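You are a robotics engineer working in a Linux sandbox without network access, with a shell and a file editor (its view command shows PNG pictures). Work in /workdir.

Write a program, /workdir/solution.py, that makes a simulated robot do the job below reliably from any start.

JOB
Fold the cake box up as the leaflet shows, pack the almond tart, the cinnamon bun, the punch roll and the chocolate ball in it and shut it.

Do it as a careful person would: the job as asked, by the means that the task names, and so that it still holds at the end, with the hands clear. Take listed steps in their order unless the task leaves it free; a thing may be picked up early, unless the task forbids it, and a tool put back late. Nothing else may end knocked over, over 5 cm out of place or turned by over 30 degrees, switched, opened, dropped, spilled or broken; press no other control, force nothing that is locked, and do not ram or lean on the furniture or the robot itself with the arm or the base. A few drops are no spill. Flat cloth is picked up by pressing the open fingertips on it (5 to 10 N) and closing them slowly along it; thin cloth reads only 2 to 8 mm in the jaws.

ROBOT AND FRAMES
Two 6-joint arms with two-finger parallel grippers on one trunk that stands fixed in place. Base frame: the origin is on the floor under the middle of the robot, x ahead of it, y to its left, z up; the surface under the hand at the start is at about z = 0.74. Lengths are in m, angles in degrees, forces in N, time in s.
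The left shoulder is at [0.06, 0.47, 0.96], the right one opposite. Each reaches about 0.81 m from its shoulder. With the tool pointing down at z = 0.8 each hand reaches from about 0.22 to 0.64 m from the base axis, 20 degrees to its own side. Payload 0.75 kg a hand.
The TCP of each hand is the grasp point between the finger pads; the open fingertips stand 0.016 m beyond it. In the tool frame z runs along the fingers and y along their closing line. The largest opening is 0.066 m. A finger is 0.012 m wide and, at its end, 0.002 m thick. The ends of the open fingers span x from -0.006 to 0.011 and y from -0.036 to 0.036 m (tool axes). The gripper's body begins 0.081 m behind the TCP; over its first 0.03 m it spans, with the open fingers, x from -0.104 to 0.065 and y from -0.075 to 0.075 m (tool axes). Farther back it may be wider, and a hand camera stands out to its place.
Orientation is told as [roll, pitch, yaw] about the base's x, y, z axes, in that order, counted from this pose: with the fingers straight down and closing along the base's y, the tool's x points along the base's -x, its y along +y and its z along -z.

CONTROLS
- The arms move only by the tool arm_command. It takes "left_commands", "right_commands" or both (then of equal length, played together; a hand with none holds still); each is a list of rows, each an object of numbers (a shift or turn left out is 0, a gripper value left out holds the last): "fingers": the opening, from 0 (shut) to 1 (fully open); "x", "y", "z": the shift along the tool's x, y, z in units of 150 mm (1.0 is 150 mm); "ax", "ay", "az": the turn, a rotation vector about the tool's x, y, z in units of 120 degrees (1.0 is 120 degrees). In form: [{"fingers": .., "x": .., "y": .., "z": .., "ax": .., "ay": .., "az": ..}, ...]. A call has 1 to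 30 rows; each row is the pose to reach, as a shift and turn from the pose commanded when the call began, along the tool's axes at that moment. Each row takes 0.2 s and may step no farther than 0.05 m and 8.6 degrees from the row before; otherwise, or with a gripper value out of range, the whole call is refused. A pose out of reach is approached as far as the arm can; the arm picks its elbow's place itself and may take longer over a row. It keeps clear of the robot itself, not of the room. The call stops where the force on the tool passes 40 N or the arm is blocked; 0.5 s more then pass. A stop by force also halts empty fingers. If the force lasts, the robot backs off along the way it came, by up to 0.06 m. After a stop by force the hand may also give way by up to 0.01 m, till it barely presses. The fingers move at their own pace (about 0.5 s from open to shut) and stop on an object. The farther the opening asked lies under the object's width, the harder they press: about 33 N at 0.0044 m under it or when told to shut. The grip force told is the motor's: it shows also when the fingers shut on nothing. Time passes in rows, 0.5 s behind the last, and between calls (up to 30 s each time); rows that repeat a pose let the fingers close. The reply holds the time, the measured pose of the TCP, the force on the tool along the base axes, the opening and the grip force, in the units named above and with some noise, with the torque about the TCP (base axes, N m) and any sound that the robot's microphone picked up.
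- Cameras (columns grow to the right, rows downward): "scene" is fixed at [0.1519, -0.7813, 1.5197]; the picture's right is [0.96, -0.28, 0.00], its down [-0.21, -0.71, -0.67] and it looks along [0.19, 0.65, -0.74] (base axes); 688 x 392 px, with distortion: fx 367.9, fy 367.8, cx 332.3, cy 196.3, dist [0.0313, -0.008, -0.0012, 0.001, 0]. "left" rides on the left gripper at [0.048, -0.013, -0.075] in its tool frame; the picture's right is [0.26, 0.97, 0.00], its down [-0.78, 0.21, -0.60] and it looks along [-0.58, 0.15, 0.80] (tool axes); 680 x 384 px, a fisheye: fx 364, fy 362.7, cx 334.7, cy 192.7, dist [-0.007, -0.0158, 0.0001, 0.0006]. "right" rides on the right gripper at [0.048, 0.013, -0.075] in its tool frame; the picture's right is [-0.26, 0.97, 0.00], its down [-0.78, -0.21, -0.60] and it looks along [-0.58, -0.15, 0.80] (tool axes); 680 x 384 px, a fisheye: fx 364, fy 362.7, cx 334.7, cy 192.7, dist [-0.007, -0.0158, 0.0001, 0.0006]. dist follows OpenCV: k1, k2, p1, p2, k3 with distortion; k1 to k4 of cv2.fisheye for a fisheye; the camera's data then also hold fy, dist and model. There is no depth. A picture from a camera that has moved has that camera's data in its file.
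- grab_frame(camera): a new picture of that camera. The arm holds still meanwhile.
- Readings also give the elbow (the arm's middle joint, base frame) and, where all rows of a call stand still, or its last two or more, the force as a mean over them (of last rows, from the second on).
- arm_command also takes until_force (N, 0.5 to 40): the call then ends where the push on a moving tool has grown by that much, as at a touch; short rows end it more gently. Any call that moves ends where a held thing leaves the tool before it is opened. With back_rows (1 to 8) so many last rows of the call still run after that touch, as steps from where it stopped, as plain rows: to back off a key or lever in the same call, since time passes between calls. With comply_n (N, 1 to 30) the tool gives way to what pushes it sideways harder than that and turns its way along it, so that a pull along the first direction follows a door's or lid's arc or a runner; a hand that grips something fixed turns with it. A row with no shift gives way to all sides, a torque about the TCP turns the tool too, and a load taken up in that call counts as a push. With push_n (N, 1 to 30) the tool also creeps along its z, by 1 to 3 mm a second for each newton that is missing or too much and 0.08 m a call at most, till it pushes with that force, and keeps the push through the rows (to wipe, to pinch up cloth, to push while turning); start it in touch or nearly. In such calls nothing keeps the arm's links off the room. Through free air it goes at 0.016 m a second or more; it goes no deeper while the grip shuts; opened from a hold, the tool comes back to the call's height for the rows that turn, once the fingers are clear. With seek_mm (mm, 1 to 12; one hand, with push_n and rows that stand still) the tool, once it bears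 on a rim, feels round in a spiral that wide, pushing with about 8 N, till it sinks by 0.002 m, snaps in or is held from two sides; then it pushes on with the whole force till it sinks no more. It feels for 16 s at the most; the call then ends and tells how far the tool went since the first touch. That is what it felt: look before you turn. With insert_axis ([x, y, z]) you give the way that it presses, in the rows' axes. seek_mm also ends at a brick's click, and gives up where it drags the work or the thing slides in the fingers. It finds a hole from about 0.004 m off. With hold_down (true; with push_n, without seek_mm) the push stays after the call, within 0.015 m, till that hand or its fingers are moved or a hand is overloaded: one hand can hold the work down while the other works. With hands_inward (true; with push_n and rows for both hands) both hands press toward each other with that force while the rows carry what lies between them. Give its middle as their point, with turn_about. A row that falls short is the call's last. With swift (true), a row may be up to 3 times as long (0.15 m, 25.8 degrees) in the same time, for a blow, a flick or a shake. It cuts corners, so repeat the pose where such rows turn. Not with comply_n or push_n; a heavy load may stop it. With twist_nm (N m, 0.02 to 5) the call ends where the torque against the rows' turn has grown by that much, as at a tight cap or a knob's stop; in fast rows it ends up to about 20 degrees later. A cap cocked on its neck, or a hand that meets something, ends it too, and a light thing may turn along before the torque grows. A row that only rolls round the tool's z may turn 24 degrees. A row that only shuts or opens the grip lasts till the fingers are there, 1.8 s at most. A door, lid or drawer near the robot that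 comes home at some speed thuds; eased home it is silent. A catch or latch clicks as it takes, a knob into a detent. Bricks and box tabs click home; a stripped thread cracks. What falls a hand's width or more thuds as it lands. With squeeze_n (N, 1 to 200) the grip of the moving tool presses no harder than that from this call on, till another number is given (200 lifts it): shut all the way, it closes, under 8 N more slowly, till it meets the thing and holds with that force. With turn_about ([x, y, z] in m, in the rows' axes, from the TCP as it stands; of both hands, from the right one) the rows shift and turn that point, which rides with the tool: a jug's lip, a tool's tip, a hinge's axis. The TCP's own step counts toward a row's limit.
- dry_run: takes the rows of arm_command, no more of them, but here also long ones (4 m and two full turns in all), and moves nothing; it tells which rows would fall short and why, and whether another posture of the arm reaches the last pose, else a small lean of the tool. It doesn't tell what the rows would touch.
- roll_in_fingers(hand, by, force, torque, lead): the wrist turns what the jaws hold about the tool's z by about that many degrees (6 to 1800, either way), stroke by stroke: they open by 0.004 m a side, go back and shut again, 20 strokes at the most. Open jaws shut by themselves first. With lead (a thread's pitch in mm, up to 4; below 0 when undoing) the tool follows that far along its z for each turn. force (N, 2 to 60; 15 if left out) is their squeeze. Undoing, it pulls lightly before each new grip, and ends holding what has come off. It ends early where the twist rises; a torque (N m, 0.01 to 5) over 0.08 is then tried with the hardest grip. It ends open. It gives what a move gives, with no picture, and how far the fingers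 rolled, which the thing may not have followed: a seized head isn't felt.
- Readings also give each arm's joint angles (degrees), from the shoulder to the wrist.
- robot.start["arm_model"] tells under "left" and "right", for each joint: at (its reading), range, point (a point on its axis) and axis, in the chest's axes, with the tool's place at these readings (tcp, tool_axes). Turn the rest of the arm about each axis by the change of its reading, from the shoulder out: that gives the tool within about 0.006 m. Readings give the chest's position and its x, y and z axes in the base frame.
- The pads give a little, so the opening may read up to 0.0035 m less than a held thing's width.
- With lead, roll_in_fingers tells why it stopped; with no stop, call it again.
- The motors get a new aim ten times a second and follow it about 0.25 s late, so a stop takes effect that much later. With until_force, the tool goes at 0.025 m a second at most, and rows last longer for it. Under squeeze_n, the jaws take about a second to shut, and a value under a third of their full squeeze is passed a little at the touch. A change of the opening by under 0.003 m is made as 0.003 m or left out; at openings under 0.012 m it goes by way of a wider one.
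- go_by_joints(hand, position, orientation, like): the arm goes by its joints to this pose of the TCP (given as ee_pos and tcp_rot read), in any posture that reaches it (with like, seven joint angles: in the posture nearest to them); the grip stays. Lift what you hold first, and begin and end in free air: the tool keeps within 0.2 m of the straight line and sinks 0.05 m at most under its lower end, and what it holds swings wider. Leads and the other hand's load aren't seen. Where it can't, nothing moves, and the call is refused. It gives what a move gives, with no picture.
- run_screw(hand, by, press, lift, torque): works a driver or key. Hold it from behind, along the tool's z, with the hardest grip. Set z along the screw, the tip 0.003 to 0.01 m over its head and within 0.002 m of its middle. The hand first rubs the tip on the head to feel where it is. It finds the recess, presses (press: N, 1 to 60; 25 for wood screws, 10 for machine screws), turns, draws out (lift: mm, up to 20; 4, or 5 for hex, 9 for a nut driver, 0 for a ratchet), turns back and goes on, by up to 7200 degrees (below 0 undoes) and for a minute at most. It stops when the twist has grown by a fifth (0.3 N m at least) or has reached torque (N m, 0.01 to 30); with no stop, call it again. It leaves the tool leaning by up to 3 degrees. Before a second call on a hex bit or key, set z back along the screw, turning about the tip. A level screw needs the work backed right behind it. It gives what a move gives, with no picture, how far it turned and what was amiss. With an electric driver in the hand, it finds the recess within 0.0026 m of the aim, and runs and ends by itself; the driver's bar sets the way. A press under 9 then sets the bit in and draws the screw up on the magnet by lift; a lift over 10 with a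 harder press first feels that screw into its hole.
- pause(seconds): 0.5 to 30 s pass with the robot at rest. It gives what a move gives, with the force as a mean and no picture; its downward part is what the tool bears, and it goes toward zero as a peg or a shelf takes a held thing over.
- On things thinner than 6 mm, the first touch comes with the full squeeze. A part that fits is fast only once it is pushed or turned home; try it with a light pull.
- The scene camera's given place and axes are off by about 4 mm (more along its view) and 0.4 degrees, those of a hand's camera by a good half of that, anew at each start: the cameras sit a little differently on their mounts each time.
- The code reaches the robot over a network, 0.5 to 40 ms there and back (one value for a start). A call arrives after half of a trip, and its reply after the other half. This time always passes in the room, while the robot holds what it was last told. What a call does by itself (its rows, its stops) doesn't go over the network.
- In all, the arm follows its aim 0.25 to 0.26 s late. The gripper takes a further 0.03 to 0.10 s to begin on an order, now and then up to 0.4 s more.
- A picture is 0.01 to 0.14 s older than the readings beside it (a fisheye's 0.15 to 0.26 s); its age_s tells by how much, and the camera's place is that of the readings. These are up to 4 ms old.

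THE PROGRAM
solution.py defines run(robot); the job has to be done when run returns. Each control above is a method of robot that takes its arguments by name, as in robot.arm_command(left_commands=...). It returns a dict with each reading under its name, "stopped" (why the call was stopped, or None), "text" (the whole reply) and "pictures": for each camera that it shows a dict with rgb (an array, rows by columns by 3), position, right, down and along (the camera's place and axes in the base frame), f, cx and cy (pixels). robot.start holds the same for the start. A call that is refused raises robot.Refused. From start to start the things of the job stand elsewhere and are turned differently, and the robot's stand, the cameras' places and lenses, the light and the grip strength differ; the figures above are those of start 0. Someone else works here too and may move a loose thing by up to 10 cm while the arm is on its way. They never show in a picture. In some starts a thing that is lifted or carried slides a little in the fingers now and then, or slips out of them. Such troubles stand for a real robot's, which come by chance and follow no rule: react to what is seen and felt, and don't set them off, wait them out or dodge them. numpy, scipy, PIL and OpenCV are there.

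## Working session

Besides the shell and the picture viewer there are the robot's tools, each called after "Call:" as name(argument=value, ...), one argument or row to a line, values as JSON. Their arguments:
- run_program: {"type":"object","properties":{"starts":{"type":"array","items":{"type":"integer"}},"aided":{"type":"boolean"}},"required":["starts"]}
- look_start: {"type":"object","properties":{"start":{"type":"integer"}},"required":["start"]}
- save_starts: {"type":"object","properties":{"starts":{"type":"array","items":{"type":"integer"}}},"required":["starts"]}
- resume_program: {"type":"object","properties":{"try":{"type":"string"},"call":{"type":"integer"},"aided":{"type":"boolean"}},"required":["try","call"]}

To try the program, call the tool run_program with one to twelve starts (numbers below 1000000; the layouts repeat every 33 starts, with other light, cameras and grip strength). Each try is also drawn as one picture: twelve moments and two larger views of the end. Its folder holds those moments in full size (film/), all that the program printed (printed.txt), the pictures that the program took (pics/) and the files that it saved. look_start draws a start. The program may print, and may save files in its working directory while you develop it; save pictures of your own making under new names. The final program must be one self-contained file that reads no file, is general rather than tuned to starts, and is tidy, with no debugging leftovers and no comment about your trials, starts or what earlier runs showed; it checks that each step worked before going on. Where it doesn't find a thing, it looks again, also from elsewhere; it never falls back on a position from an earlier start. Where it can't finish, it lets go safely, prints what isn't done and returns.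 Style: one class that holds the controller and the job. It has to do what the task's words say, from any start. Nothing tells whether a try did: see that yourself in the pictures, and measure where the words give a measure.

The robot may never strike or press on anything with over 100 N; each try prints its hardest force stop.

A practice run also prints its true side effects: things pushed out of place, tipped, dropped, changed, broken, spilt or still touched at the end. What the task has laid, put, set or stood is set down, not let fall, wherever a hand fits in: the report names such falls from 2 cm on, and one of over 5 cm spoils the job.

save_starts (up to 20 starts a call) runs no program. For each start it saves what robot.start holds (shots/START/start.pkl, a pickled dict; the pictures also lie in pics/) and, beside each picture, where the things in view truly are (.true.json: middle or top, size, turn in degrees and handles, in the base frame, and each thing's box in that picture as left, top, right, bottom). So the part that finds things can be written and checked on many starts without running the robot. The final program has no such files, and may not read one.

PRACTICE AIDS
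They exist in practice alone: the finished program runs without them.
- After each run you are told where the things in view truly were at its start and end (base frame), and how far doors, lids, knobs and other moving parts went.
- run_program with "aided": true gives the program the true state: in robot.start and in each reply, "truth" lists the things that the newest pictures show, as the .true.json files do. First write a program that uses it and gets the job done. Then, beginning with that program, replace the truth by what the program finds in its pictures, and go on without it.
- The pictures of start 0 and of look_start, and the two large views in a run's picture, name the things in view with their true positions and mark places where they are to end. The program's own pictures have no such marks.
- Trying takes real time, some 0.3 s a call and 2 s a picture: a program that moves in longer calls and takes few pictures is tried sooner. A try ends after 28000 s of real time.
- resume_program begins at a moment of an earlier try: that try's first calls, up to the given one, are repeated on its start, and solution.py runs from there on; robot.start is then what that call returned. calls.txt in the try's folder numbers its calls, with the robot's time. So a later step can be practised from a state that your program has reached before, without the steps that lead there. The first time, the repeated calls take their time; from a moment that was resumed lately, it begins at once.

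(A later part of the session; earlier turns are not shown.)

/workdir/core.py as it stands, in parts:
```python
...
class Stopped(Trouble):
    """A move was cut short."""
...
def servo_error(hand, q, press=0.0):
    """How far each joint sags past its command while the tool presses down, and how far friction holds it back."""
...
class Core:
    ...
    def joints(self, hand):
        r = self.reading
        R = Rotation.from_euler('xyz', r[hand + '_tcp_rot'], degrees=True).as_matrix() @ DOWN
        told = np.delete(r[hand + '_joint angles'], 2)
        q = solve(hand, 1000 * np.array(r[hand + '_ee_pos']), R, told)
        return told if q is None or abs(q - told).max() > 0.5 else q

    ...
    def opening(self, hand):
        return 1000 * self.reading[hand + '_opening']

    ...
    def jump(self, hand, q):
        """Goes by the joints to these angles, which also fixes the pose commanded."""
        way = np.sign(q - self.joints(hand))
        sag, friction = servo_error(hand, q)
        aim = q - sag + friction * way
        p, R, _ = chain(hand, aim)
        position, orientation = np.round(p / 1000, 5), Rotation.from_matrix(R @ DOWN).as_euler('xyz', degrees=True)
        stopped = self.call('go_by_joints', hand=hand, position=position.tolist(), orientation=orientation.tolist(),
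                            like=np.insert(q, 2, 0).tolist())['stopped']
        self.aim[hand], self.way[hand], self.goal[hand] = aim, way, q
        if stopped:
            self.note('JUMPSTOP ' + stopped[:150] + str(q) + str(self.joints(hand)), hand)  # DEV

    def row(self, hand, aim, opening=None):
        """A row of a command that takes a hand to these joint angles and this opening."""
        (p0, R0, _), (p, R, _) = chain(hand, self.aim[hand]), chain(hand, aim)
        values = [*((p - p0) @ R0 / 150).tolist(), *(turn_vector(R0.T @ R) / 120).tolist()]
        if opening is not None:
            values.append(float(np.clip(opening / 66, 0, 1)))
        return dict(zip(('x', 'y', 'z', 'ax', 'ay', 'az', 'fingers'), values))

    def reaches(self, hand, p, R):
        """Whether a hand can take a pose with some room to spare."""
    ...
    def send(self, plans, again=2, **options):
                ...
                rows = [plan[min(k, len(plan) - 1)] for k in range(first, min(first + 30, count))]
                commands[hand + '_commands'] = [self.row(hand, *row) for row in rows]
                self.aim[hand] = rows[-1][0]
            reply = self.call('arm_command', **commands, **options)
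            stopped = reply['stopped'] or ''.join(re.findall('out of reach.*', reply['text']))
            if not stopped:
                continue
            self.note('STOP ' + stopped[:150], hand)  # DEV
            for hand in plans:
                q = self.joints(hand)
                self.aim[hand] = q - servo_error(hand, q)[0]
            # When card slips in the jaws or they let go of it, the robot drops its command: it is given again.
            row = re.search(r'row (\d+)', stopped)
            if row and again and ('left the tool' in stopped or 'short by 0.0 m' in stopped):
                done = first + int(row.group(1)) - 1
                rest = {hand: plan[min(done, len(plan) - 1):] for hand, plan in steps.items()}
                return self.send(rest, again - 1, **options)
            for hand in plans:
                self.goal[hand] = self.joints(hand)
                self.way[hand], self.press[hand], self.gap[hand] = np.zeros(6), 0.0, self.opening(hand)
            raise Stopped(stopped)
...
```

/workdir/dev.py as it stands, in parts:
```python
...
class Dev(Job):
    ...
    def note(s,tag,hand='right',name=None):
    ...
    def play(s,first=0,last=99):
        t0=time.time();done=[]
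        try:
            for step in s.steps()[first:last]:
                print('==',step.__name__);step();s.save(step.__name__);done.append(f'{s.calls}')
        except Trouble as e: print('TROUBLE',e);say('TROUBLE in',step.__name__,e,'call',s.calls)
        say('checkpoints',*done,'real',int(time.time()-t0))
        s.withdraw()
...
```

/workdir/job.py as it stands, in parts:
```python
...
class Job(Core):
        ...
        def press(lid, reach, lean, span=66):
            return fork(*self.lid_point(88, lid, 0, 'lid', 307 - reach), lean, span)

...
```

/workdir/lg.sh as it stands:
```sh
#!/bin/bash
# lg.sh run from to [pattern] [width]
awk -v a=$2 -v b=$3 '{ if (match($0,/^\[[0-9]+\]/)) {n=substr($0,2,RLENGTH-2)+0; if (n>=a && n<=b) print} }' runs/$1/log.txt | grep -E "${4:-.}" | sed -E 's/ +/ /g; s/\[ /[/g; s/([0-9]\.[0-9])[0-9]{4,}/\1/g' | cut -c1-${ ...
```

Call:
resume_program(
  try="073_start10",
  call=1057,
  aided=true,
)

```text
start 10: the program ran to its end; ended at 1394 s after 115 calls; force stops 0; side effects: cinnamon bun broken; picture: runs/076_start10/film.png
truly, at the start (base frame, m): cake box middle [0.36, -0.033, 0.741], turned 150.0 degrees; almond tart middle [0.376, 0.209, 0.752], turned -99.0 degrees; cake box inside top [0.359, -0.034, 0.742], turned 150.0 degrees; cinnamon bun middle [0.368, 0.37, 0.753], turned -107.0 degrees; punch roll middle [0.213, 0.184, 0.752], turned -106.0 degrees; chocolate ball middle [0.54, 0.176, 0.756], turned 60.0 degrees; cake box right side middle [0.265, 0.023, 0.741], turned to -0.0 degrees (shut 90.0, open 0.0); cake box front wall middle [0.417, 0.065, 0.741], turned to -0.0 degrees (shut 90.0, open 0.0); cake box back wall middle [0.302, -0.13, 0.741], turned to -0.0 degrees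 (shut 90.0, open 0.0); cake box left side middle [0.454, -0.088, 0.741], turned to -0.0 degrees (shut 90.0, open 0.0); cake box wall top middle [0.431, 0.089, 0.741], turned to -0.0 degrees (shut 90.0, open 0.0); cake box right front ear middle [0.323, 0.121, 0.741], turned to -0.0 degrees (shut 90.0, open 0.0); cake box right back ear middle [0.208, -0.074, 0.741], turned to 0.0 degrees (shut 90.0, open 0.0); cake box inner wall middle [0.446, 0.113, 0.741], turned to -0.0 degrees (shut 90.0, open 0.0); cake box left front ear middle [0.512, 0.01, 0.741], turned to -0.0 degrees (shut 90.0, open 0.0); cake box left back ear middle [0.397, -0.185, 0.741], turned to 0.0 degrees (shut 90.0, open 0.0)
truly, at the end (base frame, m): cake box middle [0.338, -0.134, 0.741], turned 180.0 degrees; almond tart middle [0.351, 0.24, 0.752], turned -99.0 degrees; cake box inside top [0.338, -0.135, 0.742], turned 180.0 degrees; punch roll middle [0.295, 0.309, 0.753], turned -106.0 degrees; chocolate ball middle [0.539, 0.176, 0.756], turned 60.0 degrees; cake box lid flap middle [0.336, -0.434, 0.838], turned to 49.6 degrees (shut 90.0, open 0.0); cake box right lid wing middle [0.256, -0.344, 0.81], turned to 86.9 degrees (shut 90.0, open 0.0); cake box lid middle [0.337, -0.348, 0.789], turned to -1.7 degrees (shut 90.0, open 0.0); cake box left lid wing middle [0.419, -0.345, 0.81], turned to 84.6 degrees (shut 90.0, open 0.0); cake box back wall middle [0.338, -0.245, 0.751], turned to 21.8 degrees (shut 90.0, open 0.0); cake box right back ear middle [0.282, -0.217, 0.767], turned to 92.3 degrees (shut 90.0, open 0.0); cake box left back ear middle [0.394, -0.218, 0.767], turned to 92.1 degrees (shut 90.0, open 0.0); cake box right side middle [0.255, -0.133, 0.767], turned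 to 89.6 degrees (shut 90.0, open 0.0); cake box left side middle [0.422, -0.134, 0.767], turned to 89.1 degrees (shut 90.0, open 0.0); cake box wall top middle [0.339, -0.049, 0.793], turned to 86.9 degrees (shut 90.0, open 0.0); cake box inner wall middle [0.339, -0.052, 0.768], turned to 92.3 degrees (shut 90.0, open 0.0)
truly, parts that move: cake box right side turns from 90 (shut) to 0 (open) degrees: -0 at the start, -0 to 89.6 on the way, 89.6 at the end; cake box front wall turns from 90 (shut) to 0 (open) degrees: -0 at the start, -0 to 89.5 on the way, 89.5 at the end; cake box back wall turns from 90 (shut) to 0 (open) degrees: -0 at the start, -0 to 21.8 on the way, 21.8 at the end; cake box left side turns from 90 (shut) to 0 (open) degrees: -0 at the start, -0 to 89.1 on the way, 89.1 at the end; cake box wall top turns from 90 (shut) to 0 (open) degrees: -0 at the start, -0 to 86.9 on the way, 86.9 at the end; cake box right front ear turns from 90 (shut) to 0 (open) degrees: -0 at the start, -0 to 89.6 on the way, 89.6 at the end; cake box right back ear turns from 90 (shut) to 0 (open) degrees: 0 at the start, 0 to 92.3 on the way, 92.3 at the end; cake box inner wall turns from 90 (shut) to 0 (open) degrees: -0 at the start, -0 to 92.3 on the way, 92.3 at the end
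cinnamon bun 12 8.9 38.9 {'name': 'cinnamon bun', 'centre': [0.369, 0.371, 0.753], 'size': [0.054, 0.053, 0.026], 'yaw': -107.0, 'tilt': 0, 'foot_top_z': [0.74, 0.766]}
punch roll 8 5.7 19.8 {'name': 'punch roll', 'centre': [0.295, 0.309, 0.753], 'size': [0.068, 0.025, 0.025], 'yaw': -106.0, 'tilt': 0, 'foot_top_z': [0.74, 0.765]}
almond tart 6 5.4 33.7 {'name': 'almond tart', 'centre': [0.352, 0.24, 0.752], 'size': [0.059, 0.044, 0.024], 'yaw': -99.0, 'tilt': 0, 'foot_top_z': [0.74, 0.764]}
chocolate ball 20 17.6 36.0 {'name': 'chocolate ball', 'centre': [0.539, 0.176, 0.756], 'size': [0.039, 0.038, 0.032], 'yaw': 60.0, 'tilt': 0, 'foot_top_z': [0.74, 0.772]}
```

```bash
cd /workdir && python3 - <<'E'
t=open('core.py').read()
t=t.replace('''            self.note('JUMPSTOP ' + stopped[:150] + str(q) + str(self.joints(hand)), hand)  # DEV
''','''            self.note('JUMPSTOP ' + stopped[:150] + str(q) + str(self.joints(hand)), hand)  # DEV
            self.halt([hand], stopped)

    def halt(self, hands, reason):
        """Gives up what the hands were doing."""
        for hand in hands:
            q = self.goal[hand] = self.joints(hand)
            self.aim[hand] = q - servo_error(hand, q)[0]
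            self.way[hand], self.press[hand], self.gap[hand] = np.zeros(6), 0.0, self.opening(hand)
        raise Stopped(reason)
''')
t=t.replace('''            for hand in plans:
                self.goal[hand] = self.joints(hand)
                self.way[hand], self.press[hand], self.gap[hand] = np.zeros(6), 0.0, self.opening(hand)
            raise Stopped(stopped)
''','''            self.halt(plans, stopped)
''')
open('core.py','w').write(t)
E
cat > solution.py <<'E'
import sys;sys.path.insert(0,'/workdir')
from dev import *
def run(robot):
    Dev(robot).play()
E
cp solution.py devsol.py
```

```text
(no output)
```

Call:
run_program(
  starts=[0,1,4,5,6,9],
  aided=true,
)

```text
start 0: the program ran to its end; ended at 1503 s after 1164 calls; force stops 0; side effects: none; picture: runs/077_start0/film.png
truly, at the start (base frame, m): cake box middle [0.326, -0.18, 0.741], turned 170.0 degrees; almond tart middle [0.408, 0.156, 0.752], turned -26.0 degrees; cake box inside top [0.326, -0.181, 0.742], turned 170.0 degrees; cinnamon bun middle [0.459, 0.294, 0.753], turned -19.0 degrees; punch roll middle [0.585, 0.226, 0.752], turned 94.0 degrees; chocolate ball middle [0.262, 0.103, 0.756], turned -24.0 degrees; cake box front wall middle [0.346, -0.068, 0.741], turned to -0.0 degrees (shut 90.0, open 0.0); cake box wall top middle [0.351, -0.04, 0.741], turned to -0.0 degrees (shut 90.0, open 0.0); cake box inner wall middle [0.355, -0.013, 0.741], turned to -0.0 degrees (shut 90.0, open 0.0); cake box right front ear middle [0.238, -0.049, 0.741], turned to -0.0 degrees (shut 90.0, open 0.0); cake box left front ear middle [0.454, -0.086, 0.741], turned to -0.0 degrees (shut 90.0, open 0.0); cake box right side middle [0.218, -0.161, 0.741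], turned to -0.0 degrees (shut 90.0, open 0.0); cake box left side middle [0.434, -0.199, 0.741], turned to -0.0 degrees (shut 90.0, open 0.0); cake box back wall middle [0.307, -0.291, 0.741], turned to -0.0 degrees (shut 90.0, open 0.0); cake box right back ear middle [0.199, -0.272, 0.741], turned to 0.0 degrees (shut 90.0, open 0.0); cake box left back ear middle [0.415, -0.31, 0.741], turned to 0.0 degrees (shut 90.0, open 0.0)
truly, at the end (base frame, m): cake box middle [0.347, 0.016, 0.741], turned -179.0 degrees; almond tart middle [0.314, 0.048, 0.754], turned 46.0 degrees; cake box inside top [0.347, 0.015, 0.742], turned -179.0 degrees; cinnamon bun middle [0.375, -0.009, 0.755], turned -6.0 degrees; punch roll middle [0.306, -0.021, 0.754], turned 136.0 degrees; chocolate ball middle [0.383, 0.054, 0.758], turned -18.0 degrees; cake box wall top middle [0.346, 0.101, 0.793], turned to 83.7 degrees (shut 90.0, open 0.0); cake box front wall middle [0.346, 0.104, 0.767], turned to 89.5 degrees (shut 90.0, open 0.0); cake box inner wall middle [0.346, 0.099, 0.768], turned to 95.5 degrees (shut 90.0, open 0.0); cake box lid flap middle [0.346, 0.095, 0.769], turned to 87.4 degrees (shut 90.0, open 0.0); cake box right back ear middle [0.292, -0.069, 0.767], turned to 90.1 degrees (shut 90.0, open 0.0); cake box back wall middle [0.348, -0.072, 0.767], turned to 88.1 degrees (shut 90.0, open 0.0); cake box left back ear middle [0.404, -0.068, 0.767], turned to 89.5 degrees (shut 90.0, open 0.0); cake box lid middle [0.347, 0.011, 0.792], turned to 92.6 degrees (shut 90.0, open 0.0); cake box right lid wing middle [0.268, 0.014, 0.771], turned to 90.8 degrees (shut 90.0, open 0.0); cake box right side middle [0.263, 0.016, 0.767], turned to 89.3 degrees (shut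 90.0, open 0.0)
truly, parts that move: cake box front wall turns from 90 (shut) to 0 (open) degrees: -0 at the start, -0.1 to 90.5 on the way, 89.5 at the end; cake box wall top turns from 90 (shut) to 0 (open) degrees: -0 at the start, -2.7 to 88.5 on the way, 83.7 at the end; cake box inner wall turns from 90 (shut) to 0 (open) degrees: -0 at the start, -0 to 128 on the way, 95.5 at the end; cake box right front ear turns from 90 (shut) to 0 (open) degrees: -0 at the start, -52.8 to 157.5 on the way, 89.6 at the end; cake box left front ear turns from 90 (shut) to 0 (open) degrees: -0 at the start, -30.8 to 152.7 on the way, 89.6 at the end; cake box right side turns from 90 (shut) to 0 (open) degrees: -0 at the start, -0 to 160.9 on the way, 89.3 at the end; cake box left side turns from 90 (shut) to 0 (open) degrees: -0 at the start, -0 to 155.1 on the way, 89.8 at the end; cake box back wall turns from 90 (shut) to 0 (open) degrees: -0 at the start, -3 to 90.5 on the way, 88.1 at the end
checkpoints 144 393 423 574 610 896 929 1127 1163 real 1636

start 1: the program ran to its end; ended at 1466 s after 1142 calls; force stops 2, the hardest at 51 N; side effects: none; picture: runs/077_start1/film.png
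truly, at the start (base frame, m): cake box middle [0.372, -0.16, 0.741], turned 165.0 degrees; almond tart middle [0.313, 0.148, 0.752], turned -101.0 degrees; cake box inside top [0.371, -0.161, 0.742], turned 165.0 degrees; cinnamon bun middle [0.334, 0.273, 0.753], turned 152.0 degrees; punch roll middle [0.368, 0.356, 0.752], turned 142.0 degrees; chocolate ball middle [0.455, 0.121, 0.756], turned 96.0 degrees; cake box right side middle [0.266, -0.13, 0.741], turned to -0.0 degrees (shut 90.0, open 0.0); cake box right front ear middle [0.297, -0.02, 0.741], turned to -0.0 degrees (shut 90.0, open 0.0); cake box front wall middle [0.402, -0.05, 0.741], turned to -0.0 degrees (shut 90.0, open 0.0); cake box wall top middle [0.409, -0.023, 0.741], turned to -0.0 degrees (shut 90.0, open 0.0); cake box right back ear middle [0.236, -0.239, 0.741], turned to 0.0 degrees (shut 90.0, open 0.0); cake box inner wall middle [0.417, 0.004, 0.741], turned to -0.0 degrees (shut 90.0, open 0.0); cake box back wall middle [0.341, -0.269, 0.741], turned to -0.0 degrees (shut 90.0, open 0.0); cake box left side middle [0.477, -0.189, 0.741], turned to -0.0 degrees (shut 90.0, open 0.0); cake box left front ear middle [0.507, -0.079, 0.741], turned to -0.0 degrees (shut 90.0, open 0.0); cake box left back ear middle [0.447, -0.297, 0.741], turned to 0.0 degrees (shut 90.0, open 0.0)
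truly, at the end (base frame, m): cake box middle [0.356, 0.02, 0.741], turned -179.0 degrees; almond tart middle [0.324, 0.06, 0.754], turned -127.0 degrees; cake box inside top [0.356, 0.019, 0.742], turned -179.0 degrees; cinnamon bun middle [0.38, -0.009, 0.755], turned 149.0 degrees; punch roll middle [0.317, -0.02, 0.755], turned 138.0 degrees; chocolate ball middle [0.386, 0.073, 0.758], turned 96.0 degrees; cake box wall top middle [0.354, 0.105, 0.793], turned to 85.5 degrees (shut 90.0, open 0.0); cake box front wall middle [0.354, 0.107, 0.767], turned to 89.5 degrees (shut 90.0, open 0.0); cake box inner wall middle [0.354, 0.102, 0.768], turned to 93.7 degrees (shut 90.0, open 0.0); cake box lid flap middle [0.354, 0.098, 0.767], turned to 86.3 degrees (shut 90.0, open 0.0); cake box right back ear middle [0.302, -0.066, 0.767], turned to 89.5 degrees (shut 90.0, open 0.0); cake box back wall middle [0.358, -0.068, 0.767], turned to 87.8 degrees (shut 90.0, open 0.0); cake box left back ear middle [0.414, -0.064, 0.767], turned to 89.6 degrees (shut 90.0, open 0.0); cake box lid middle [0.356, 0.014, 0.791], turned to 93.6 degrees (shut 90.0, open 0.0); cake box right side middle [0.272, 0.018, 0.767], turned to 89.8 degrees (shut 90.0, open 0.0); cake box right lid wing middle [0.275, 0.016, 0.77], turned to 88.1 degrees (shut 90.0, open 0.0)
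truly, parts that move: cake box right side turns from 90 (shut) to 0 (open) degrees: -0 at the start, -0 to 155 on the way, 89.8 at the end; cake box right front ear turns from 90 (shut) to 0 (open) degrees: -0 at the start, -30.6 to 158.8 on the way, 89.6 at the end; cake box front wall turns from 90 (shut) to 0 (open) degrees: -0 at the start, -0.1 to 90.9 on the way, 89.5 at the end; cake box wall top turns from 90 (shut) to 0 (open) degrees: -0 at the start, -0.6 to 89.4 on the way, 85.5 at the end; cake box right back ear turns from 90 (shut) to 0 (open) degrees: 0 at the start, -30.9 to 172 on the way, 89.5 at the end; cake box inner wall turns from 90 (shut) to 0 (open) degrees: -0 at the start, -0.2 to 128.2 on the way, 93.7 at the end; cake box back wall turns from 90 (shut) to 0 (open) degrees: -0 at the start, -2.8 to 90.5 on the way, 87.8 at the end; cake box left side turns from 90 (shut) to 0 (open) degrees: -0 at the start, -0 to 154.5 on the way, 89.4 at the end
checkpoints 174 380 408 551 587 912 944 1106 1141 real 1574

start 4: the program ran to its end; ended at 1545 s after 1218 calls; force stops 1, the hardest at 56 N; side effects: none; picture: runs/077_start4/film.png
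truly, at the start (base frame, m): cake box middle [0.503, -0.203, 0.741], turned -179.0 degrees; almond tart middle [0.6, 0.169, 0.752], turned 161.0 degrees; cake box inside top [0.503, -0.205, 0.742], turned -179.0 degrees; cinnamon bun middle [0.351, 0.044, 0.753], turned -115.0 degrees; punch roll middle [0.51, 0.119, 0.752], turned 67.0 degrees; chocolate ball middle [0.411, 0.221, 0.756], turned -13.0 degrees; cake box right front ear middle [0.39, -0.092, 0.741], turned to -0.0 degrees (shut 90.0, open 0.0); cake box right side middle [0.393, -0.206, 0.741], turned to -0.0 degrees (shut 90.0, open 0.0); cake box front wall middle [0.5, -0.09, 0.741], turned to -0.0 degrees (shut 90.0, open 0.0); cake box wall top middle [0.499, -0.062, 0.741], turned to -0.0 degrees (shut 90.0, open 0.0); cake box inner wall middle [0.498, -0.034, 0.741], turned to -0.0 degrees (shut 90.0, open 0.0); cake box right back ear middle [0.396, -0.319, 0.741], turned to 0.0 degrees (shut 90.0, open 0.0)
truly, at the end (base frame, m): cake box middle [0.37, 0.014, 0.741], turned -180.0 degrees; almond tart middle [0.333, 0.046, 0.754], turned -133.0 degrees; cake box inside top [0.37, 0.013, 0.742], turned -180.0 degrees; cinnamon bun middle [0.392, -0.012, 0.755], turned -117.0 degrees; punch roll middle [0.328, -0.023, 0.755], turned 136.0 degrees; chocolate ball middle [0.408, 0.052, 0.758], turned -12.0 degrees; cake box wall top middle [0.37, 0.1, 0.793], turned to 83.9 degrees (shut 90.0, open 0.0); cake box front wall middle [0.37, 0.102, 0.767], turned to 89.5 degrees (shut 90.0, open 0.0); cake box inner wall middle [0.37, 0.097, 0.768], turned to 95.3 degrees (shut 90.0, open 0.0); cake box right back ear middle [0.314, -0.071, 0.767], turned to 89.5 degrees (shut 90.0,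 open 0.0); cake box back wall middle [0.37, -0.074, 0.767], turned to 87.8 degrees (shut 90.0, open 0.0); cake box left back ear middle [0.426, -0.07, 0.767], turned to 89.5 degrees (shut 90.0, open 0.0); cake box lid middle [0.37, 0.009, 0.791], turned to 93.9 degrees (shut 90.0, open 0.0)
truly, parts that move: cake box right front ear turns from 90 (shut) to 0 (open) degrees: -0 at the start, -44.6 to 162.4 on the way, 89.6 at the end; cake box right side turns from 90 (shut) to 0 (open) degrees: -0 at the start, -0 to 158.8 on the way, 89.7 at the end; cake box front wall turns from 90 (shut) to 0 (open) degrees: -0 at the start, -0.5 to 90.5 on the way, 89.5 at the end; cake box wall top turns from 90 (shut) to 0 (open) degrees: -0 at the start, -3 to 89.2 on the way, 83.9 at the end; cake box inner wall turns from 90 (shut) to 0 (open) degrees: -0 at the start, -0 to 127.8 on the way, 95.3 at the end; cake box right back ear turns from 90 (shut) to 0 (open) degrees: 0 at the start, -45.2 to 172 on the way, 89.5 at the end; cake box back wall turns from 90 (shut) to 0 (open) degrees: -0 at the start, -3 to 90.5 on the way, 87.8 at the end; cake box left side turns from 90 (shut) to 0 (open) degrees: -0 at the start, -0 to 154.1 on the way, 90.3 at the end
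checkpoints 169 421 451 620 656 944 977 1180 1217 real 1668

start 5: the program ran to its end; ended at 1511 s after 1180 calls; force stops 0; side effects: none; picture: runs/077_start5/film.png
truly, at the start (base frame, m): cake box middle [0.353, -0.17, 0.741], turned 149.0 degrees; almond tart middle [0.322, 0.075, 0.752], turned -150.0 degrees; cake box inside top [0.353, -0.171, 0.742], turned 149.0 degrees; cinnamon bun middle [0.586, 0.165, 0.753], turned 39.0 degrees; punch roll middle [0.439, 0.097, 0.752], turned 35.0 degrees; chocolate ball middle [0.536, 0.001, 0.756], turned 0.0 degrees; cake box right side middle [0.259, -0.114, 0.741], turned to -0.0 degrees (shut 90.0, open 0.0); cake box front wall middle [0.412, -0.073, 0.741], turned to -0.0 degrees (shut 90.0, open 0.0); cake box right front ear middle [0.318, -0.016, 0.741], turned to -0.0 degrees (shut 90.0, open 0.0); cake box back wall middle [0.295, -0.267, 0.741], turned to -0.0 degrees (shut 90.0, open 0.0); cake box wall top middle [0.426, -0.048, 0.741], turned to -0.0 degrees (shut 90.0, open 0.0); cake box right back ear middle [0.202, -0.21, 0.741], turned to 0.0 degrees (shut 90.0, open 0.0); cake box left side middle [0.447, -0.226, 0.741], turned to -0.0 degrees (shut 90.0, open 0.0); cake box inner wall middle [0.44, -0.024, 0.741], turned to -0.0 degrees (shut 90.0, open 0.0); cake box left front ear middle [0.506, -0.128, 0.741], turned to -0.0 degrees (shut 90.0, open 0.0); cake box left back ear middle [0.389, -0.322, 0.741], turned to 0.0 degrees (shut 90.0, open 0.0)
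truly, at the end (base frame, m): cake box middle [0.361, 0.016, 0.741], turned -179.0 degrees; almond tart middle [0.327, 0.047, 0.754], turned -135.0 degrees; cake box inside top [0.361, 0.015, 0.742], turned -179.0 degrees; cinnamon bun middle [0.385, -0.013, 0.755], turned 54.0 degrees; punch roll middle [0.321, -0.018, 0.755], turned -44.0 degrees; chocolate ball middle [0.399, 0.051, 0.758], turned -14.0 degrees; cake box wall top middle [0.359, 0.101, 0.793], turned to 84.1 degrees (shut 90.0, open 0.0); cake box front wall middle [0.359, 0.103, 0.767], turned to 89.5 degrees (shut 90.0, open 0.0); cake box inner wall middle [0.359, 0.098, 0.768], turned to 95.1 degrees (shut 90.0, open 0.0); cake box right back ear middle [0.306, -0.07, 0.767], turned to 89.8 degrees (shut 90.0, open 0.0); cake box back wall middle [0.362, -0.072, 0.767], turned to 87.7 degrees (shut 90.0, open 0.0); cake box left back ear middle [0.418, -0.068, 0.767], turned to 89.5 degrees (shut 90.0, open 0.0); cake box lid middle [0.361, 0.01, 0.792], turned to 92.8 degrees (shut 90.0, open 0.0)
truly, parts that move: cake box right side turns from 90 (shut) to 0 (open) degrees: -0 at the start, -0 to 154.8 on the way, 90.4 at the end; cake box front wall turns from 90 (shut) to 0 (open) degrees: -0 at the start, -4.9 to 91.7 on the way, 89.5 at the end; cake box right front ear turns from 90 (shut) to 0 (open) degrees: -0 at the start, -32.1 to 160.9 on the way, 89.6 at the end; cake box back wall turns from 90 (shut) to 0 (open) degrees: -0 at the start, -3 to 90.5 on the way, 87.7 at the end; cake box wall top turns from 90 (shut) to 0 (open) degrees: -0 at the start, -7.9 to 88.5 on the way, 84.1 at the end; cake box right back ear turns from 90 (shut) to 0 (open) degrees: 0 at the start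, -32.6 to 172 on the way, 89.8 at the end; cake box left side turns from 90 (shut) to 0 (open) degrees: -0 at the start, -0 to 155.1 on the way, 89.3 at the end; cake box inner wall turns from 90 (shut) to 0 (open) degrees: -0 at the start, -0 to 128.9 on the way, 95.1 at the end
checkpoints 199 430 471 617 669 948 981 1143 1179 real 1642

start 6: the program ran to its end; ended at 1473 s after 1145 calls; force stops 0; side effects: none; picture: runs/077_start6/film.png
truly, at the start (base frame, m): cake box middle [0.323, -0.163, 0.741], turned -166.0 degrees; almond tart middle [0.417, 0.088, 0.752], turned 86.0 degrees; cake box inside top [0.323, -0.164, 0.742], turned -166.0 degrees; cinnamon bun middle [0.482, 0.215, 0.753], turned -157.0 degrees; punch roll middle [0.33, 0.179, 0.752], turned 11.0 degrees; chocolate ball middle [0.528, 0.061, 0.756], turned 43.0 degrees; cake box front wall middle [0.296, -0.053, 0.741], turned to -0.0 degrees (shut 90.0, open 0.0); cake box left side middle [0.429, -0.137, 0.741], turned to -0.0 degrees (shut 90.0, open 0.0); cake box right side middle [0.217, -0.189, 0.741], turned to -0.0 degrees (shut 90.0, open 0.0); cake box back wall middle [0.35, -0.273, 0.741], turned to -0.0 degrees (shut 90.0, open 0.0); cake box wall top middle [0.289, -0.025, 0.741], turned to -0.0 degrees (shut 90.0, open 0.0); cake box left front ear middle [0.402, -0.026, 0.741], turned to -0.0 degrees (shut 90.0, open 0.0); cake box right front ear middle [0.19, -0.078, 0.741], turned to -0.0 degrees (shut 90.0, open 0.0); cake box inner wall middle [0.283, 0.002, 0.741], turned to -0.0 degrees (shut 90.0, open 0.0); cake box left back ear middle [0.456, -0.246, 0.741], turned to 0.0 degrees (shut 90.0, open 0.0); cake box right back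 ear middle [0.244, -0.298, 0.741], turned to 0.0 degrees (shut 90.0, open 0.0)
truly, at the end (base frame, m): cake box middle [0.361, 0.021, 0.741], turned -178.0 degrees; almond tart middle [0.328, 0.054, 0.754], turned 46.0 degrees; cake box inside top [0.361, 0.019, 0.742], turned -178.0 degrees; cinnamon bun middle [0.387, -0.008, 0.755], turned -159.0 degrees; punch roll middle [0.321, -0.017, 0.755], turned -43.0 degrees; chocolate ball middle [0.393, 0.06, 0.758], turned 38.0 degrees; cake box wall top middle [0.358, 0.106, 0.793], turned to 85.1 degrees (shut 90.0, open 0.0); cake box front wall middle [0.358, 0.108, 0.767], turned to 89.5 degrees (shut 90.0, open 0.0); cake box inner wall middle [0.358, 0.103, 0.768], turned to 94.1 degrees (shut 90.0, open 0.0); cake box lid flap middle [0.358, 0.099, 0.765], turned to 85.6 degrees (shut 90.0, open 0.0); cake box right back ear middle [0.307, -0.066, 0.767], turned to 89.5 degrees (shut 90.0, open 0.0); cake box back wall middle [0.363, -0.068, 0.767], turned to 87.8 degrees (shut 90.0, open 0.0); cake box left back ear middle [0.419, -0.063, 0.767], turned to 89.7 degrees (shut 90.0, open 0.0); cake box lid middle [0.361, 0.015, 0.79], turned to 94.3 degrees (shut 90.0, open 0.0); cake box right side middle [0.277, 0.018, 0.767], turned to 90.0 degrees (shut 90.0, open 0.0); cake box right lid wing middle [0.28, 0.016, 0.769], turned to 88.1 degrees (shut 90.0, open 0.0)
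truly, parts that move: cake box front wall turns from 90 (shut) to 0 (open) degrees: -0 at the start, -0.1 to 91.4 on the way, 89.5 at the end; cake box left side turns from 90 (shut) to 0 (open) degrees: -0 at the start, -0 to 152.4 on the way, 89.5 at the end; cake box right side turns from 90 (shut) to 0 (open) degrees: -0 at the start, -0 to 158.8 on the way, 90 at the end; cake box back wall turns from 90 (shut) to 0 (open) degrees: -0 at the start, -2.2 to 90.5 on the way, 87.8 at the end; cake box wall top turns from 90 (shut) to 0 (open) degrees: -0 at the start, -0 to 89.7 on the way, 85.1 at the end; cake box left front ear turns from 90 (shut) to 0 (open) degrees: -0 at the start, -24.6 to 152.7 on the way, 89.6 at the end; cake box right front ear turns from 90 (shut) to 0 (open) degrees: -0 at the start, -44.9 to 156 on the way, 89.6 at the end; cake box inner wall turns from 90 (shut) to 0 (open) degrees: -0 at the start, -0 to 127 on the way, 94.1 at the end
checkpoints 133 357 398 535 571 878 911 1107 1144 real 1590

start 9: the program ran to its end; ended at 1478 s after 1102 calls; force stops 0; side effects: none; picture: runs/077_start9/film.png
truly, at the start (base frame, m): cake box middle [0.343, -0.079, 0.741], turned -152.0 degrees; almond tart middle [0.329, 0.34, 0.752], turned 117.0 degrees; cake box inside top [0.344, -0.08, 0.742], turned -152.0 degrees; cinnamon bun middle [0.448, 0.264, 0.753], turned 36.0 degrees; punch roll middle [0.518, 0.038, 0.752], turned -46.0 degrees; chocolate ball middle [0.419, 0.167, 0.756], turned 146.0 degrees; cake box left front ear middle [0.387, 0.073, 0.741], turned to -0.0 degrees (shut 90.0, open 0.0); cake box inner wall middle [0.265, 0.071, 0.741], turned to -0.0 degrees (shut 90.0, open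 0.0); cake box front wall middle [0.291, 0.021, 0.741], turned to -0.0 degrees (shut 90.0, open 0.0); cake box right front ear middle [0.194, -0.029, 0.741], turned to -0.0 degrees (shut 90.0, open 0.0); cake box wall top middle [0.278, 0.046, 0.741], turned to -0.0 degrees (shut 90.0, open 0.0); cake box right side middle [0.246, -0.13, 0.741], turned to -0.0 degrees (shut 90.0, open 0.0); cake box left side middle [0.44, -0.028, 0.741], turned to -0.0 degrees (shut 90.0, open 0.0); cake box back wall middle [0.396, -0.179, 0.741], turned to -0.0 degrees (shut 90.0, open 0.0); cake box right back ear middle [0.299, -0.229, 0.741], turned to 0.0 degrees (shut 90.0, open 0.0); cake box left back ear middle [0.492, -0.128, 0.741], turned to 0.0 degrees (shut 90.0, open 0.0)
truly, at the end (base frame, m): cake box middle [0.352, 0.019, 0.741], turned -179.0 degrees; almond tart middle [0.318, 0.051, 0.754], turned 46.0 degrees; cake box inside top [0.352, 0.018, 0.742], turned -179.0 degrees; cinnamon bun middle [0.378, -0.009, 0.755], turned 32.0 degrees; punch roll middle [0.308, -0.018, 0.754], turned -44.0 degrees; chocolate ball middle [0.39, 0.056, 0.758], turned 153.0 degrees; cake box wall top middle [0.35, 0.104, 0.793], turned to 85.8 degrees (shut 90.0, open 0.0); cake box front wall middle [0.35, 0.106, 0.767], turned to 89.5 degrees (shut 90.0, open 0.0); cake box inner wall middle [0.35, 0.101, 0.768], turned to 93.4 degrees (shut 90.0, open 0.0); cake box lid flap middle [0.35, 0.098, 0.77], turned to 87.3 degrees (shut 90.0, open 0.0); cake box right back ear middle [0.298, -0.067, 0.767], turned to 89.5 degrees (shut 90.0, open 0.0); cake box back wall middle [0.354, -0.069, 0.767], turned to 87.7 degrees (shut 90.0, open 0.0); cake box left back ear middle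 [0.41, -0.065, 0.767], turned to 89.5 degrees (shut 90.0, open 0.0); cake box lid middle [0.352, 0.013, 0.793], turned to 92.5 degrees (shut 90.0, open 0.0); cake box right lid wing middle [0.271, 0.015, 0.772], turned to 88.0 degrees (shut 90.0, open 0.0); cake box right side middle [0.268, 0.017, 0.767], turned to 89.3 degrees (shut 90.0, open 0.0)
truly, parts that move: cake box left front ear turns from 90 (shut) to 0 (open) degrees: -0 at the start, -29.4 to 159.3 on the way, 89.6 at the end; cake box inner wall turns from 90 (shut) to 0 (open) degrees: -0 at the start, -0 to 128.1 on the way, 93.4 at the end; cake box front wall turns from 90 (shut) to 0 (open) degrees: -0 at the start, -4.6 to 90.5 on the way, 89.5 at the end; cake box right front ear turns from 90 (shut) to 0 (open) degrees: -0 at the start, -56.3 to 159.1 on the way, 89.6 at the end; cake box wall top turns from 90 (shut) to 0 (open) degrees: -0 at the start, -7.6 to 89.9 on the way, 85.8 at the end; cake box right side turns from 90 (shut) to 0 (open) degrees: -0 at the start, -0 to 161.8 on the way, 89.3 at the end; cake box left side turns from 90 (shut) to 0 (open) degrees: -0 at the start, -0 to 154.6 on the way, 89.4 at the end; cake box back wall turns from 90 (shut) to 0 (open) degrees: -0 at the start, -3.3 to 90.5 on the way, 87.7 at the end
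checkpoints 131 363 391 535 569 869 902 1065 1101 real 1638
```

```bash
cd /workdir && cat > ends.py <<'E'
import sys,glob,cv2,numpy as np
ims=[]
for d in sorted(glob.glob(f'runs/{int(sys.argv[1]):03d}_*'),key=lambda d:int(d.split('start')[1])):
    f=sorted(glob.glob(d+'/pics/*_right.png'),key=lambda f:int(f.split('/')[-1].split('_')[0]))[-1]
    a=cv2.imread(f);b=cv2.imread(sorted(glob.glob(d+'/film/*'))[-1])
    im=np.hstack([cv2.resize(b,(400,228),interpolation=cv2.INTER_AREA),cv2.resize(a,(400,228),interpolation=cv2.INTER_AREA)])
    cv2.putText(im,d.split('_')[1],(5,20),0,.6,(0,255,0),2);ims.append(im)
if len(ims)%2: ims.append(0*ims[0])
cv2.imwrite('ends.jpg',np.vstack([np.hstack(ims[i:i+2]) for i in range(0,len(ims),2)]))
E
python3 ends.py 77
cat > stats.sh <<'E'
#!/bin/bash
for d in runs/$1_*; do f=$d/log.txt; echo "== $d: rounds $(for n in 'side+' 'side-' inner flap 'wing+' 'wing-'; do grep -cF "] $n down" $f; done | tr '\n' ' ') bent $(grep -c '] bent' $f) carried $(grep -c '] carried' $f) rolls $(grep -c 'sleeve 178' $f) ridge $(grep -c '] ridge' $f) swept $(grep -c '] swept' $f) grips $(grep -c '] carrying' $f) aside $(grep -c '] aside' $f) lid $(grep -c '] forked' $f) lowsee $(grep -E 'see (right|left) 0\.[0-7]' $f | awk '{printf "%s%s ",$1,$4}')"
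grep -E "STOP|REFUS|TROUBLE" $f | grep -v "left the tool" | cut -c1-${2:-170}; done
E
chmod +x stats.sh; ./stats.sh 077
```

```text
== runs/077_start0: rounds 4 3 3 3 3 4  bent 8 carried 6 rolls 1 ridge 3 swept 2 grips 18 aside 2 lid 1 lowsee [8]0.74 [17]0.55 [17]0.57 [31]0.78 [135]0.78 
== runs/077_start1: rounds 3 3 3 3 5 4  bent 7 carried 6 rolls 1 ridge 3 swept 2 grips 18 aside 2 lid 1 lowsee 
[677] STOP stopped in row 2 (right hand): the force on the tool passed its limit at 47 N (the readings are from after the stop); the commanded pose is now the me: tips [1
[697] STOP stopped in row 2 (right hand): the force on the tool passed its limit at 51 N (the readings are from after the stop); the commanded pose is now the me: tips [1
== runs/077_start4: rounds 4 3 4 3 4 3  bent 8 carried 6 rolls 1 ridge 3 swept 2 grips 21 aside 3 lid 1 lowsee 
[749] STOP stopped in row 6 (right hand): the force on the tool passed its limit at 56 N (the readings are from after the stop); the commanded pose is now the me: tips [1
== runs/077_start5: rounds 4 3 3 3 3 4  bent 7 carried 7 rolls 1 ridge 3 swept 3 grips 24 aside 4 lid 1 lowsee [17]0.61 [17]0.62 [869]0.79 
== runs/077_start6: rounds 3 3 3 3 3 4  bent 9 carried 7 rolls 1 ridge 3 swept 2 grips 18 aside 2 lid 1 lowsee [8]0.76 [17]0.78 [34]0.78 [797]0.73 
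== runs/077_start9: rounds 3 3 3 4 3 4  bent 8 carried 6 rolls 1 ridge 3 swept 2 grips 18 aside 2 lid 1 lowsee 
```

View /workdir/ends.jpg

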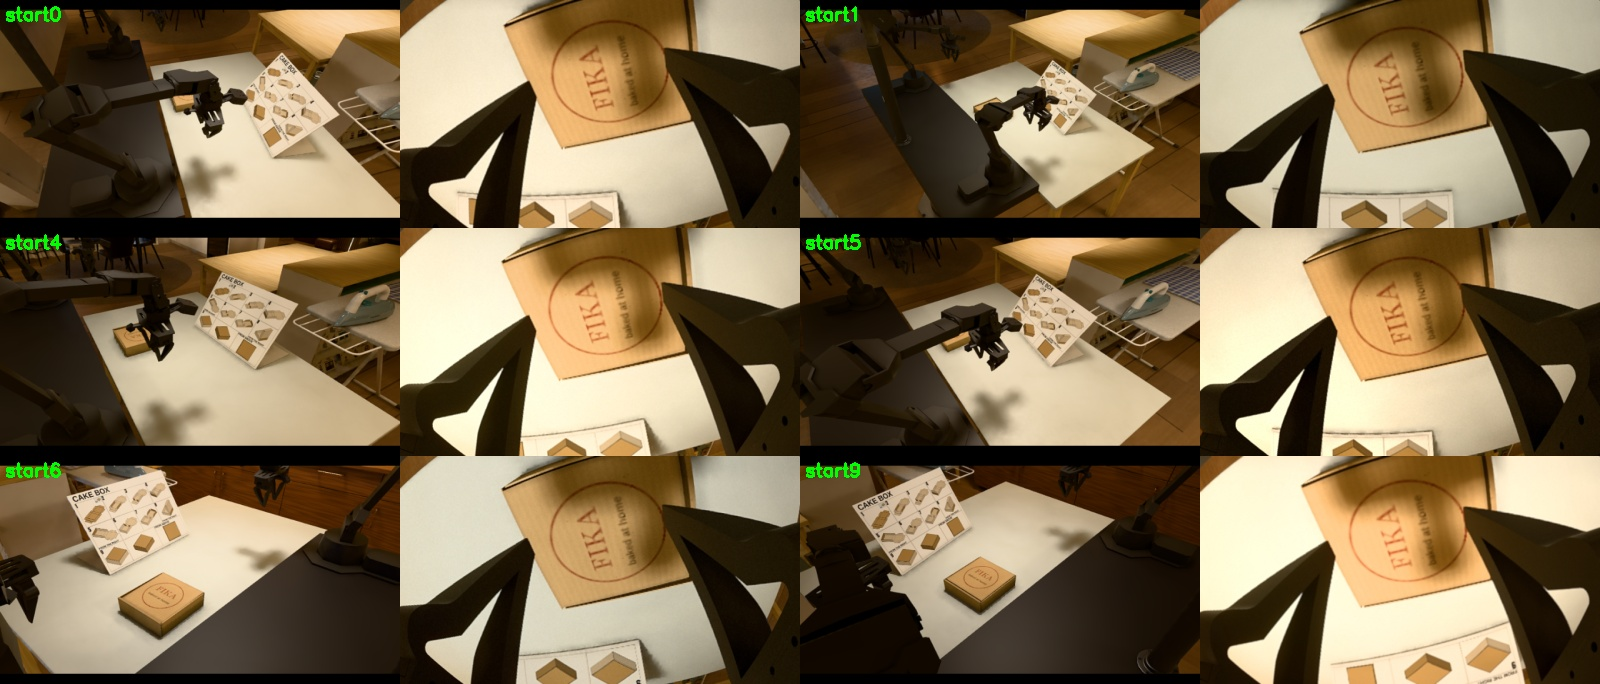

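```bash
cd /workdir && f() { ./lg.sh $1 $2 $3 . 400 | sed -E 's/front 90 top .. inner .. //; s/side. .. //g; s/ear. .. //g;s/heel. 9. //g; s/\(the readings.*now the me//' | cut -c1-${4:-200}; }; f 077_start1 668 700; echo; f 077_start4 740 752; echo; f 077_start5 625 670 260
```

```text
[676] wing+ down: in (-2.8, 2.9) out (52.5, 1.0) op 55.4 g 0.1 F -5,33 | 0.5
[677] STOP stopped in row 2 (right hand): the force on the tool passed its limit at 47 N : tips [128.8 244.2 1.5] [80.2 244.8 3. ] op 48.7 g 1.1 F [1. -2. 2.] | box [384.3 -101.9 180.5] 0 flap 49 heel
[682] see right 0.93 box [387.5 -108. 180. ] err [2.2 -6.2 -0.7] {'wing+': (2, 0)} [330.8, 322.8, 286.8, 262.8, 248.8, 232.8, 230.0]
[685] see right 0.96 box [387. -107.7 179.9] err [1.8 -5.9 -0.8] {} 
[696] wing+ down: in (-2.6, 2.6) out (53.3, 0.6) op 55.9 g 0.6 F -1,36 | 0.5
[697] STOP stopped in row 2 (right hand): the force on the tool passed its limit at 51 N : tips [133.6 243.1 1.4] [80.9 244.2 3.4] op 52.8 g 0.0 F [0. -0. 6.] | box [384.3 -100.8 181.1] 0 flap 48 heel

[745] wing+ down: in (0.2, 3.0) out (54.3, 1.6) op 54.1 g 0.1 F 2,31 | 0.3
[746] wing+ squeeze: in (0.2, 3.1) out (48.3, 1.4) op 48.1 g 0.1 F 3,22 | 0.3
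[747] wing+ squeeze: in (0.1, 3.2) out (45.8, 1.6) op 45.7 g 1.9 F 4,20 | 0.5
[748] wing+ squeeze: in (0.1, 3.1) out (45.5, 1.7) op 45.4 g 12.9 F 4,23 | 0.5
[749] STOP stopped in row 6 (right hand): the force on the tool passed its limit at 56 N : tips [126.7 238. 15.1] [80.6 238.6 3.5] op 47.5 g 0.0 F [2. -3. 12.] | box [389.9 -114.4 179.9] 0 flap 47 hee

[626] see right 0.99 box [385.7 -131.6 180.1] err [0.3 -0.4 -0.2] {} 
[635] swept: tips [84.2 61.6 36.1] [64.3 61.6 36.1] op 19.9 g 0.7 F [5. 5. 2.] | box [384.8 -125.9 180. ] 0 heel+ 150 heel- -14
[636] crimped: tips [83.6 59.3 36. ] [78. 59.3 36. ] op 5.6 g 13.8 F [-5. -4. 1.] | box [384.8 -125.9 180. ] 0 heel+ 172 heel- -14
[637] freed: tips [90.5 95.7 75.4] [54.2 95.6 75.5] op 36.3 g 0.0 F [0. -0. -5.] | box [384.8 -125.9 180. ] 0 heel+ 93
[641] swept: tips [-65.3 63.5 36.3] [-87.8 63.5 36.2] op 22.5 g 0.5 F [7. 5. 2.] | box [384.8 -125.9 180. ] 0 heel- 148
[642] crimped: tips [-79.5 61.5 36.6] [-84.9 61.5 36.6] op 5.4 g 14.2 F [5. 4. 3.] | box [384.8 -125.9 180. ] 0 heel- 172
[643] freed: tips [-54.5 95.8 75.3] [-90.8 95.7 75.3] op 36.3 g 0.1 F [-0. -0. -5.] | box [384.8 -125.9 180. ] 0 heel- 93
[651] see right 0.98 box [383.9 -124.3 179.8] err [-0.7 -0.2 0. ] {'heel+': (30, 93), 'heel-': (90, 93)} [243.6, 222.3, 203.2, 194.0, 245.2, 220.0, 200.8, 191.6, 247.6, 222.3, 203.2, 194.0, 229.6, 210.0, 189.2, 180.0]
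[659] swept: tips [85.6 62.3 36.9] [65.3 62.4 36.8] op 20.3 g 0.2 F [3. 5. 2.] | box [384.4 -118.8 179.7] 0 heel+ 152 heel- 93
[660] crimped: tips [82.9 61. 36.8] [77.6 61. 36.8] op 5.3 g 13.6 F [-6. -1. -0.] | box [384.4 -118.8 179.7] 0 heel+ 172 heel- 93
[661] freed: tips [93.1 96.9 74.3] [57.3 96.8 74.2] op 35.8 g 0.1 F [1. 1. -6.] | box [384.4 -118.8 179.7] 0 heel- 93
[669] see right 0.94 box [383.4 -115.1 179.5] err [-0.1 0.1 -0.1] {'heel+': (90, 99), 'heel-': (84, 93)} [225.2, 213.6, 188.8, 180.8, 222.0, 209.6, 184.8, 177.6, 224.3, 212.0, 187.2, 180.0, 218.4, 204.3, 179.6, 172.4]
```

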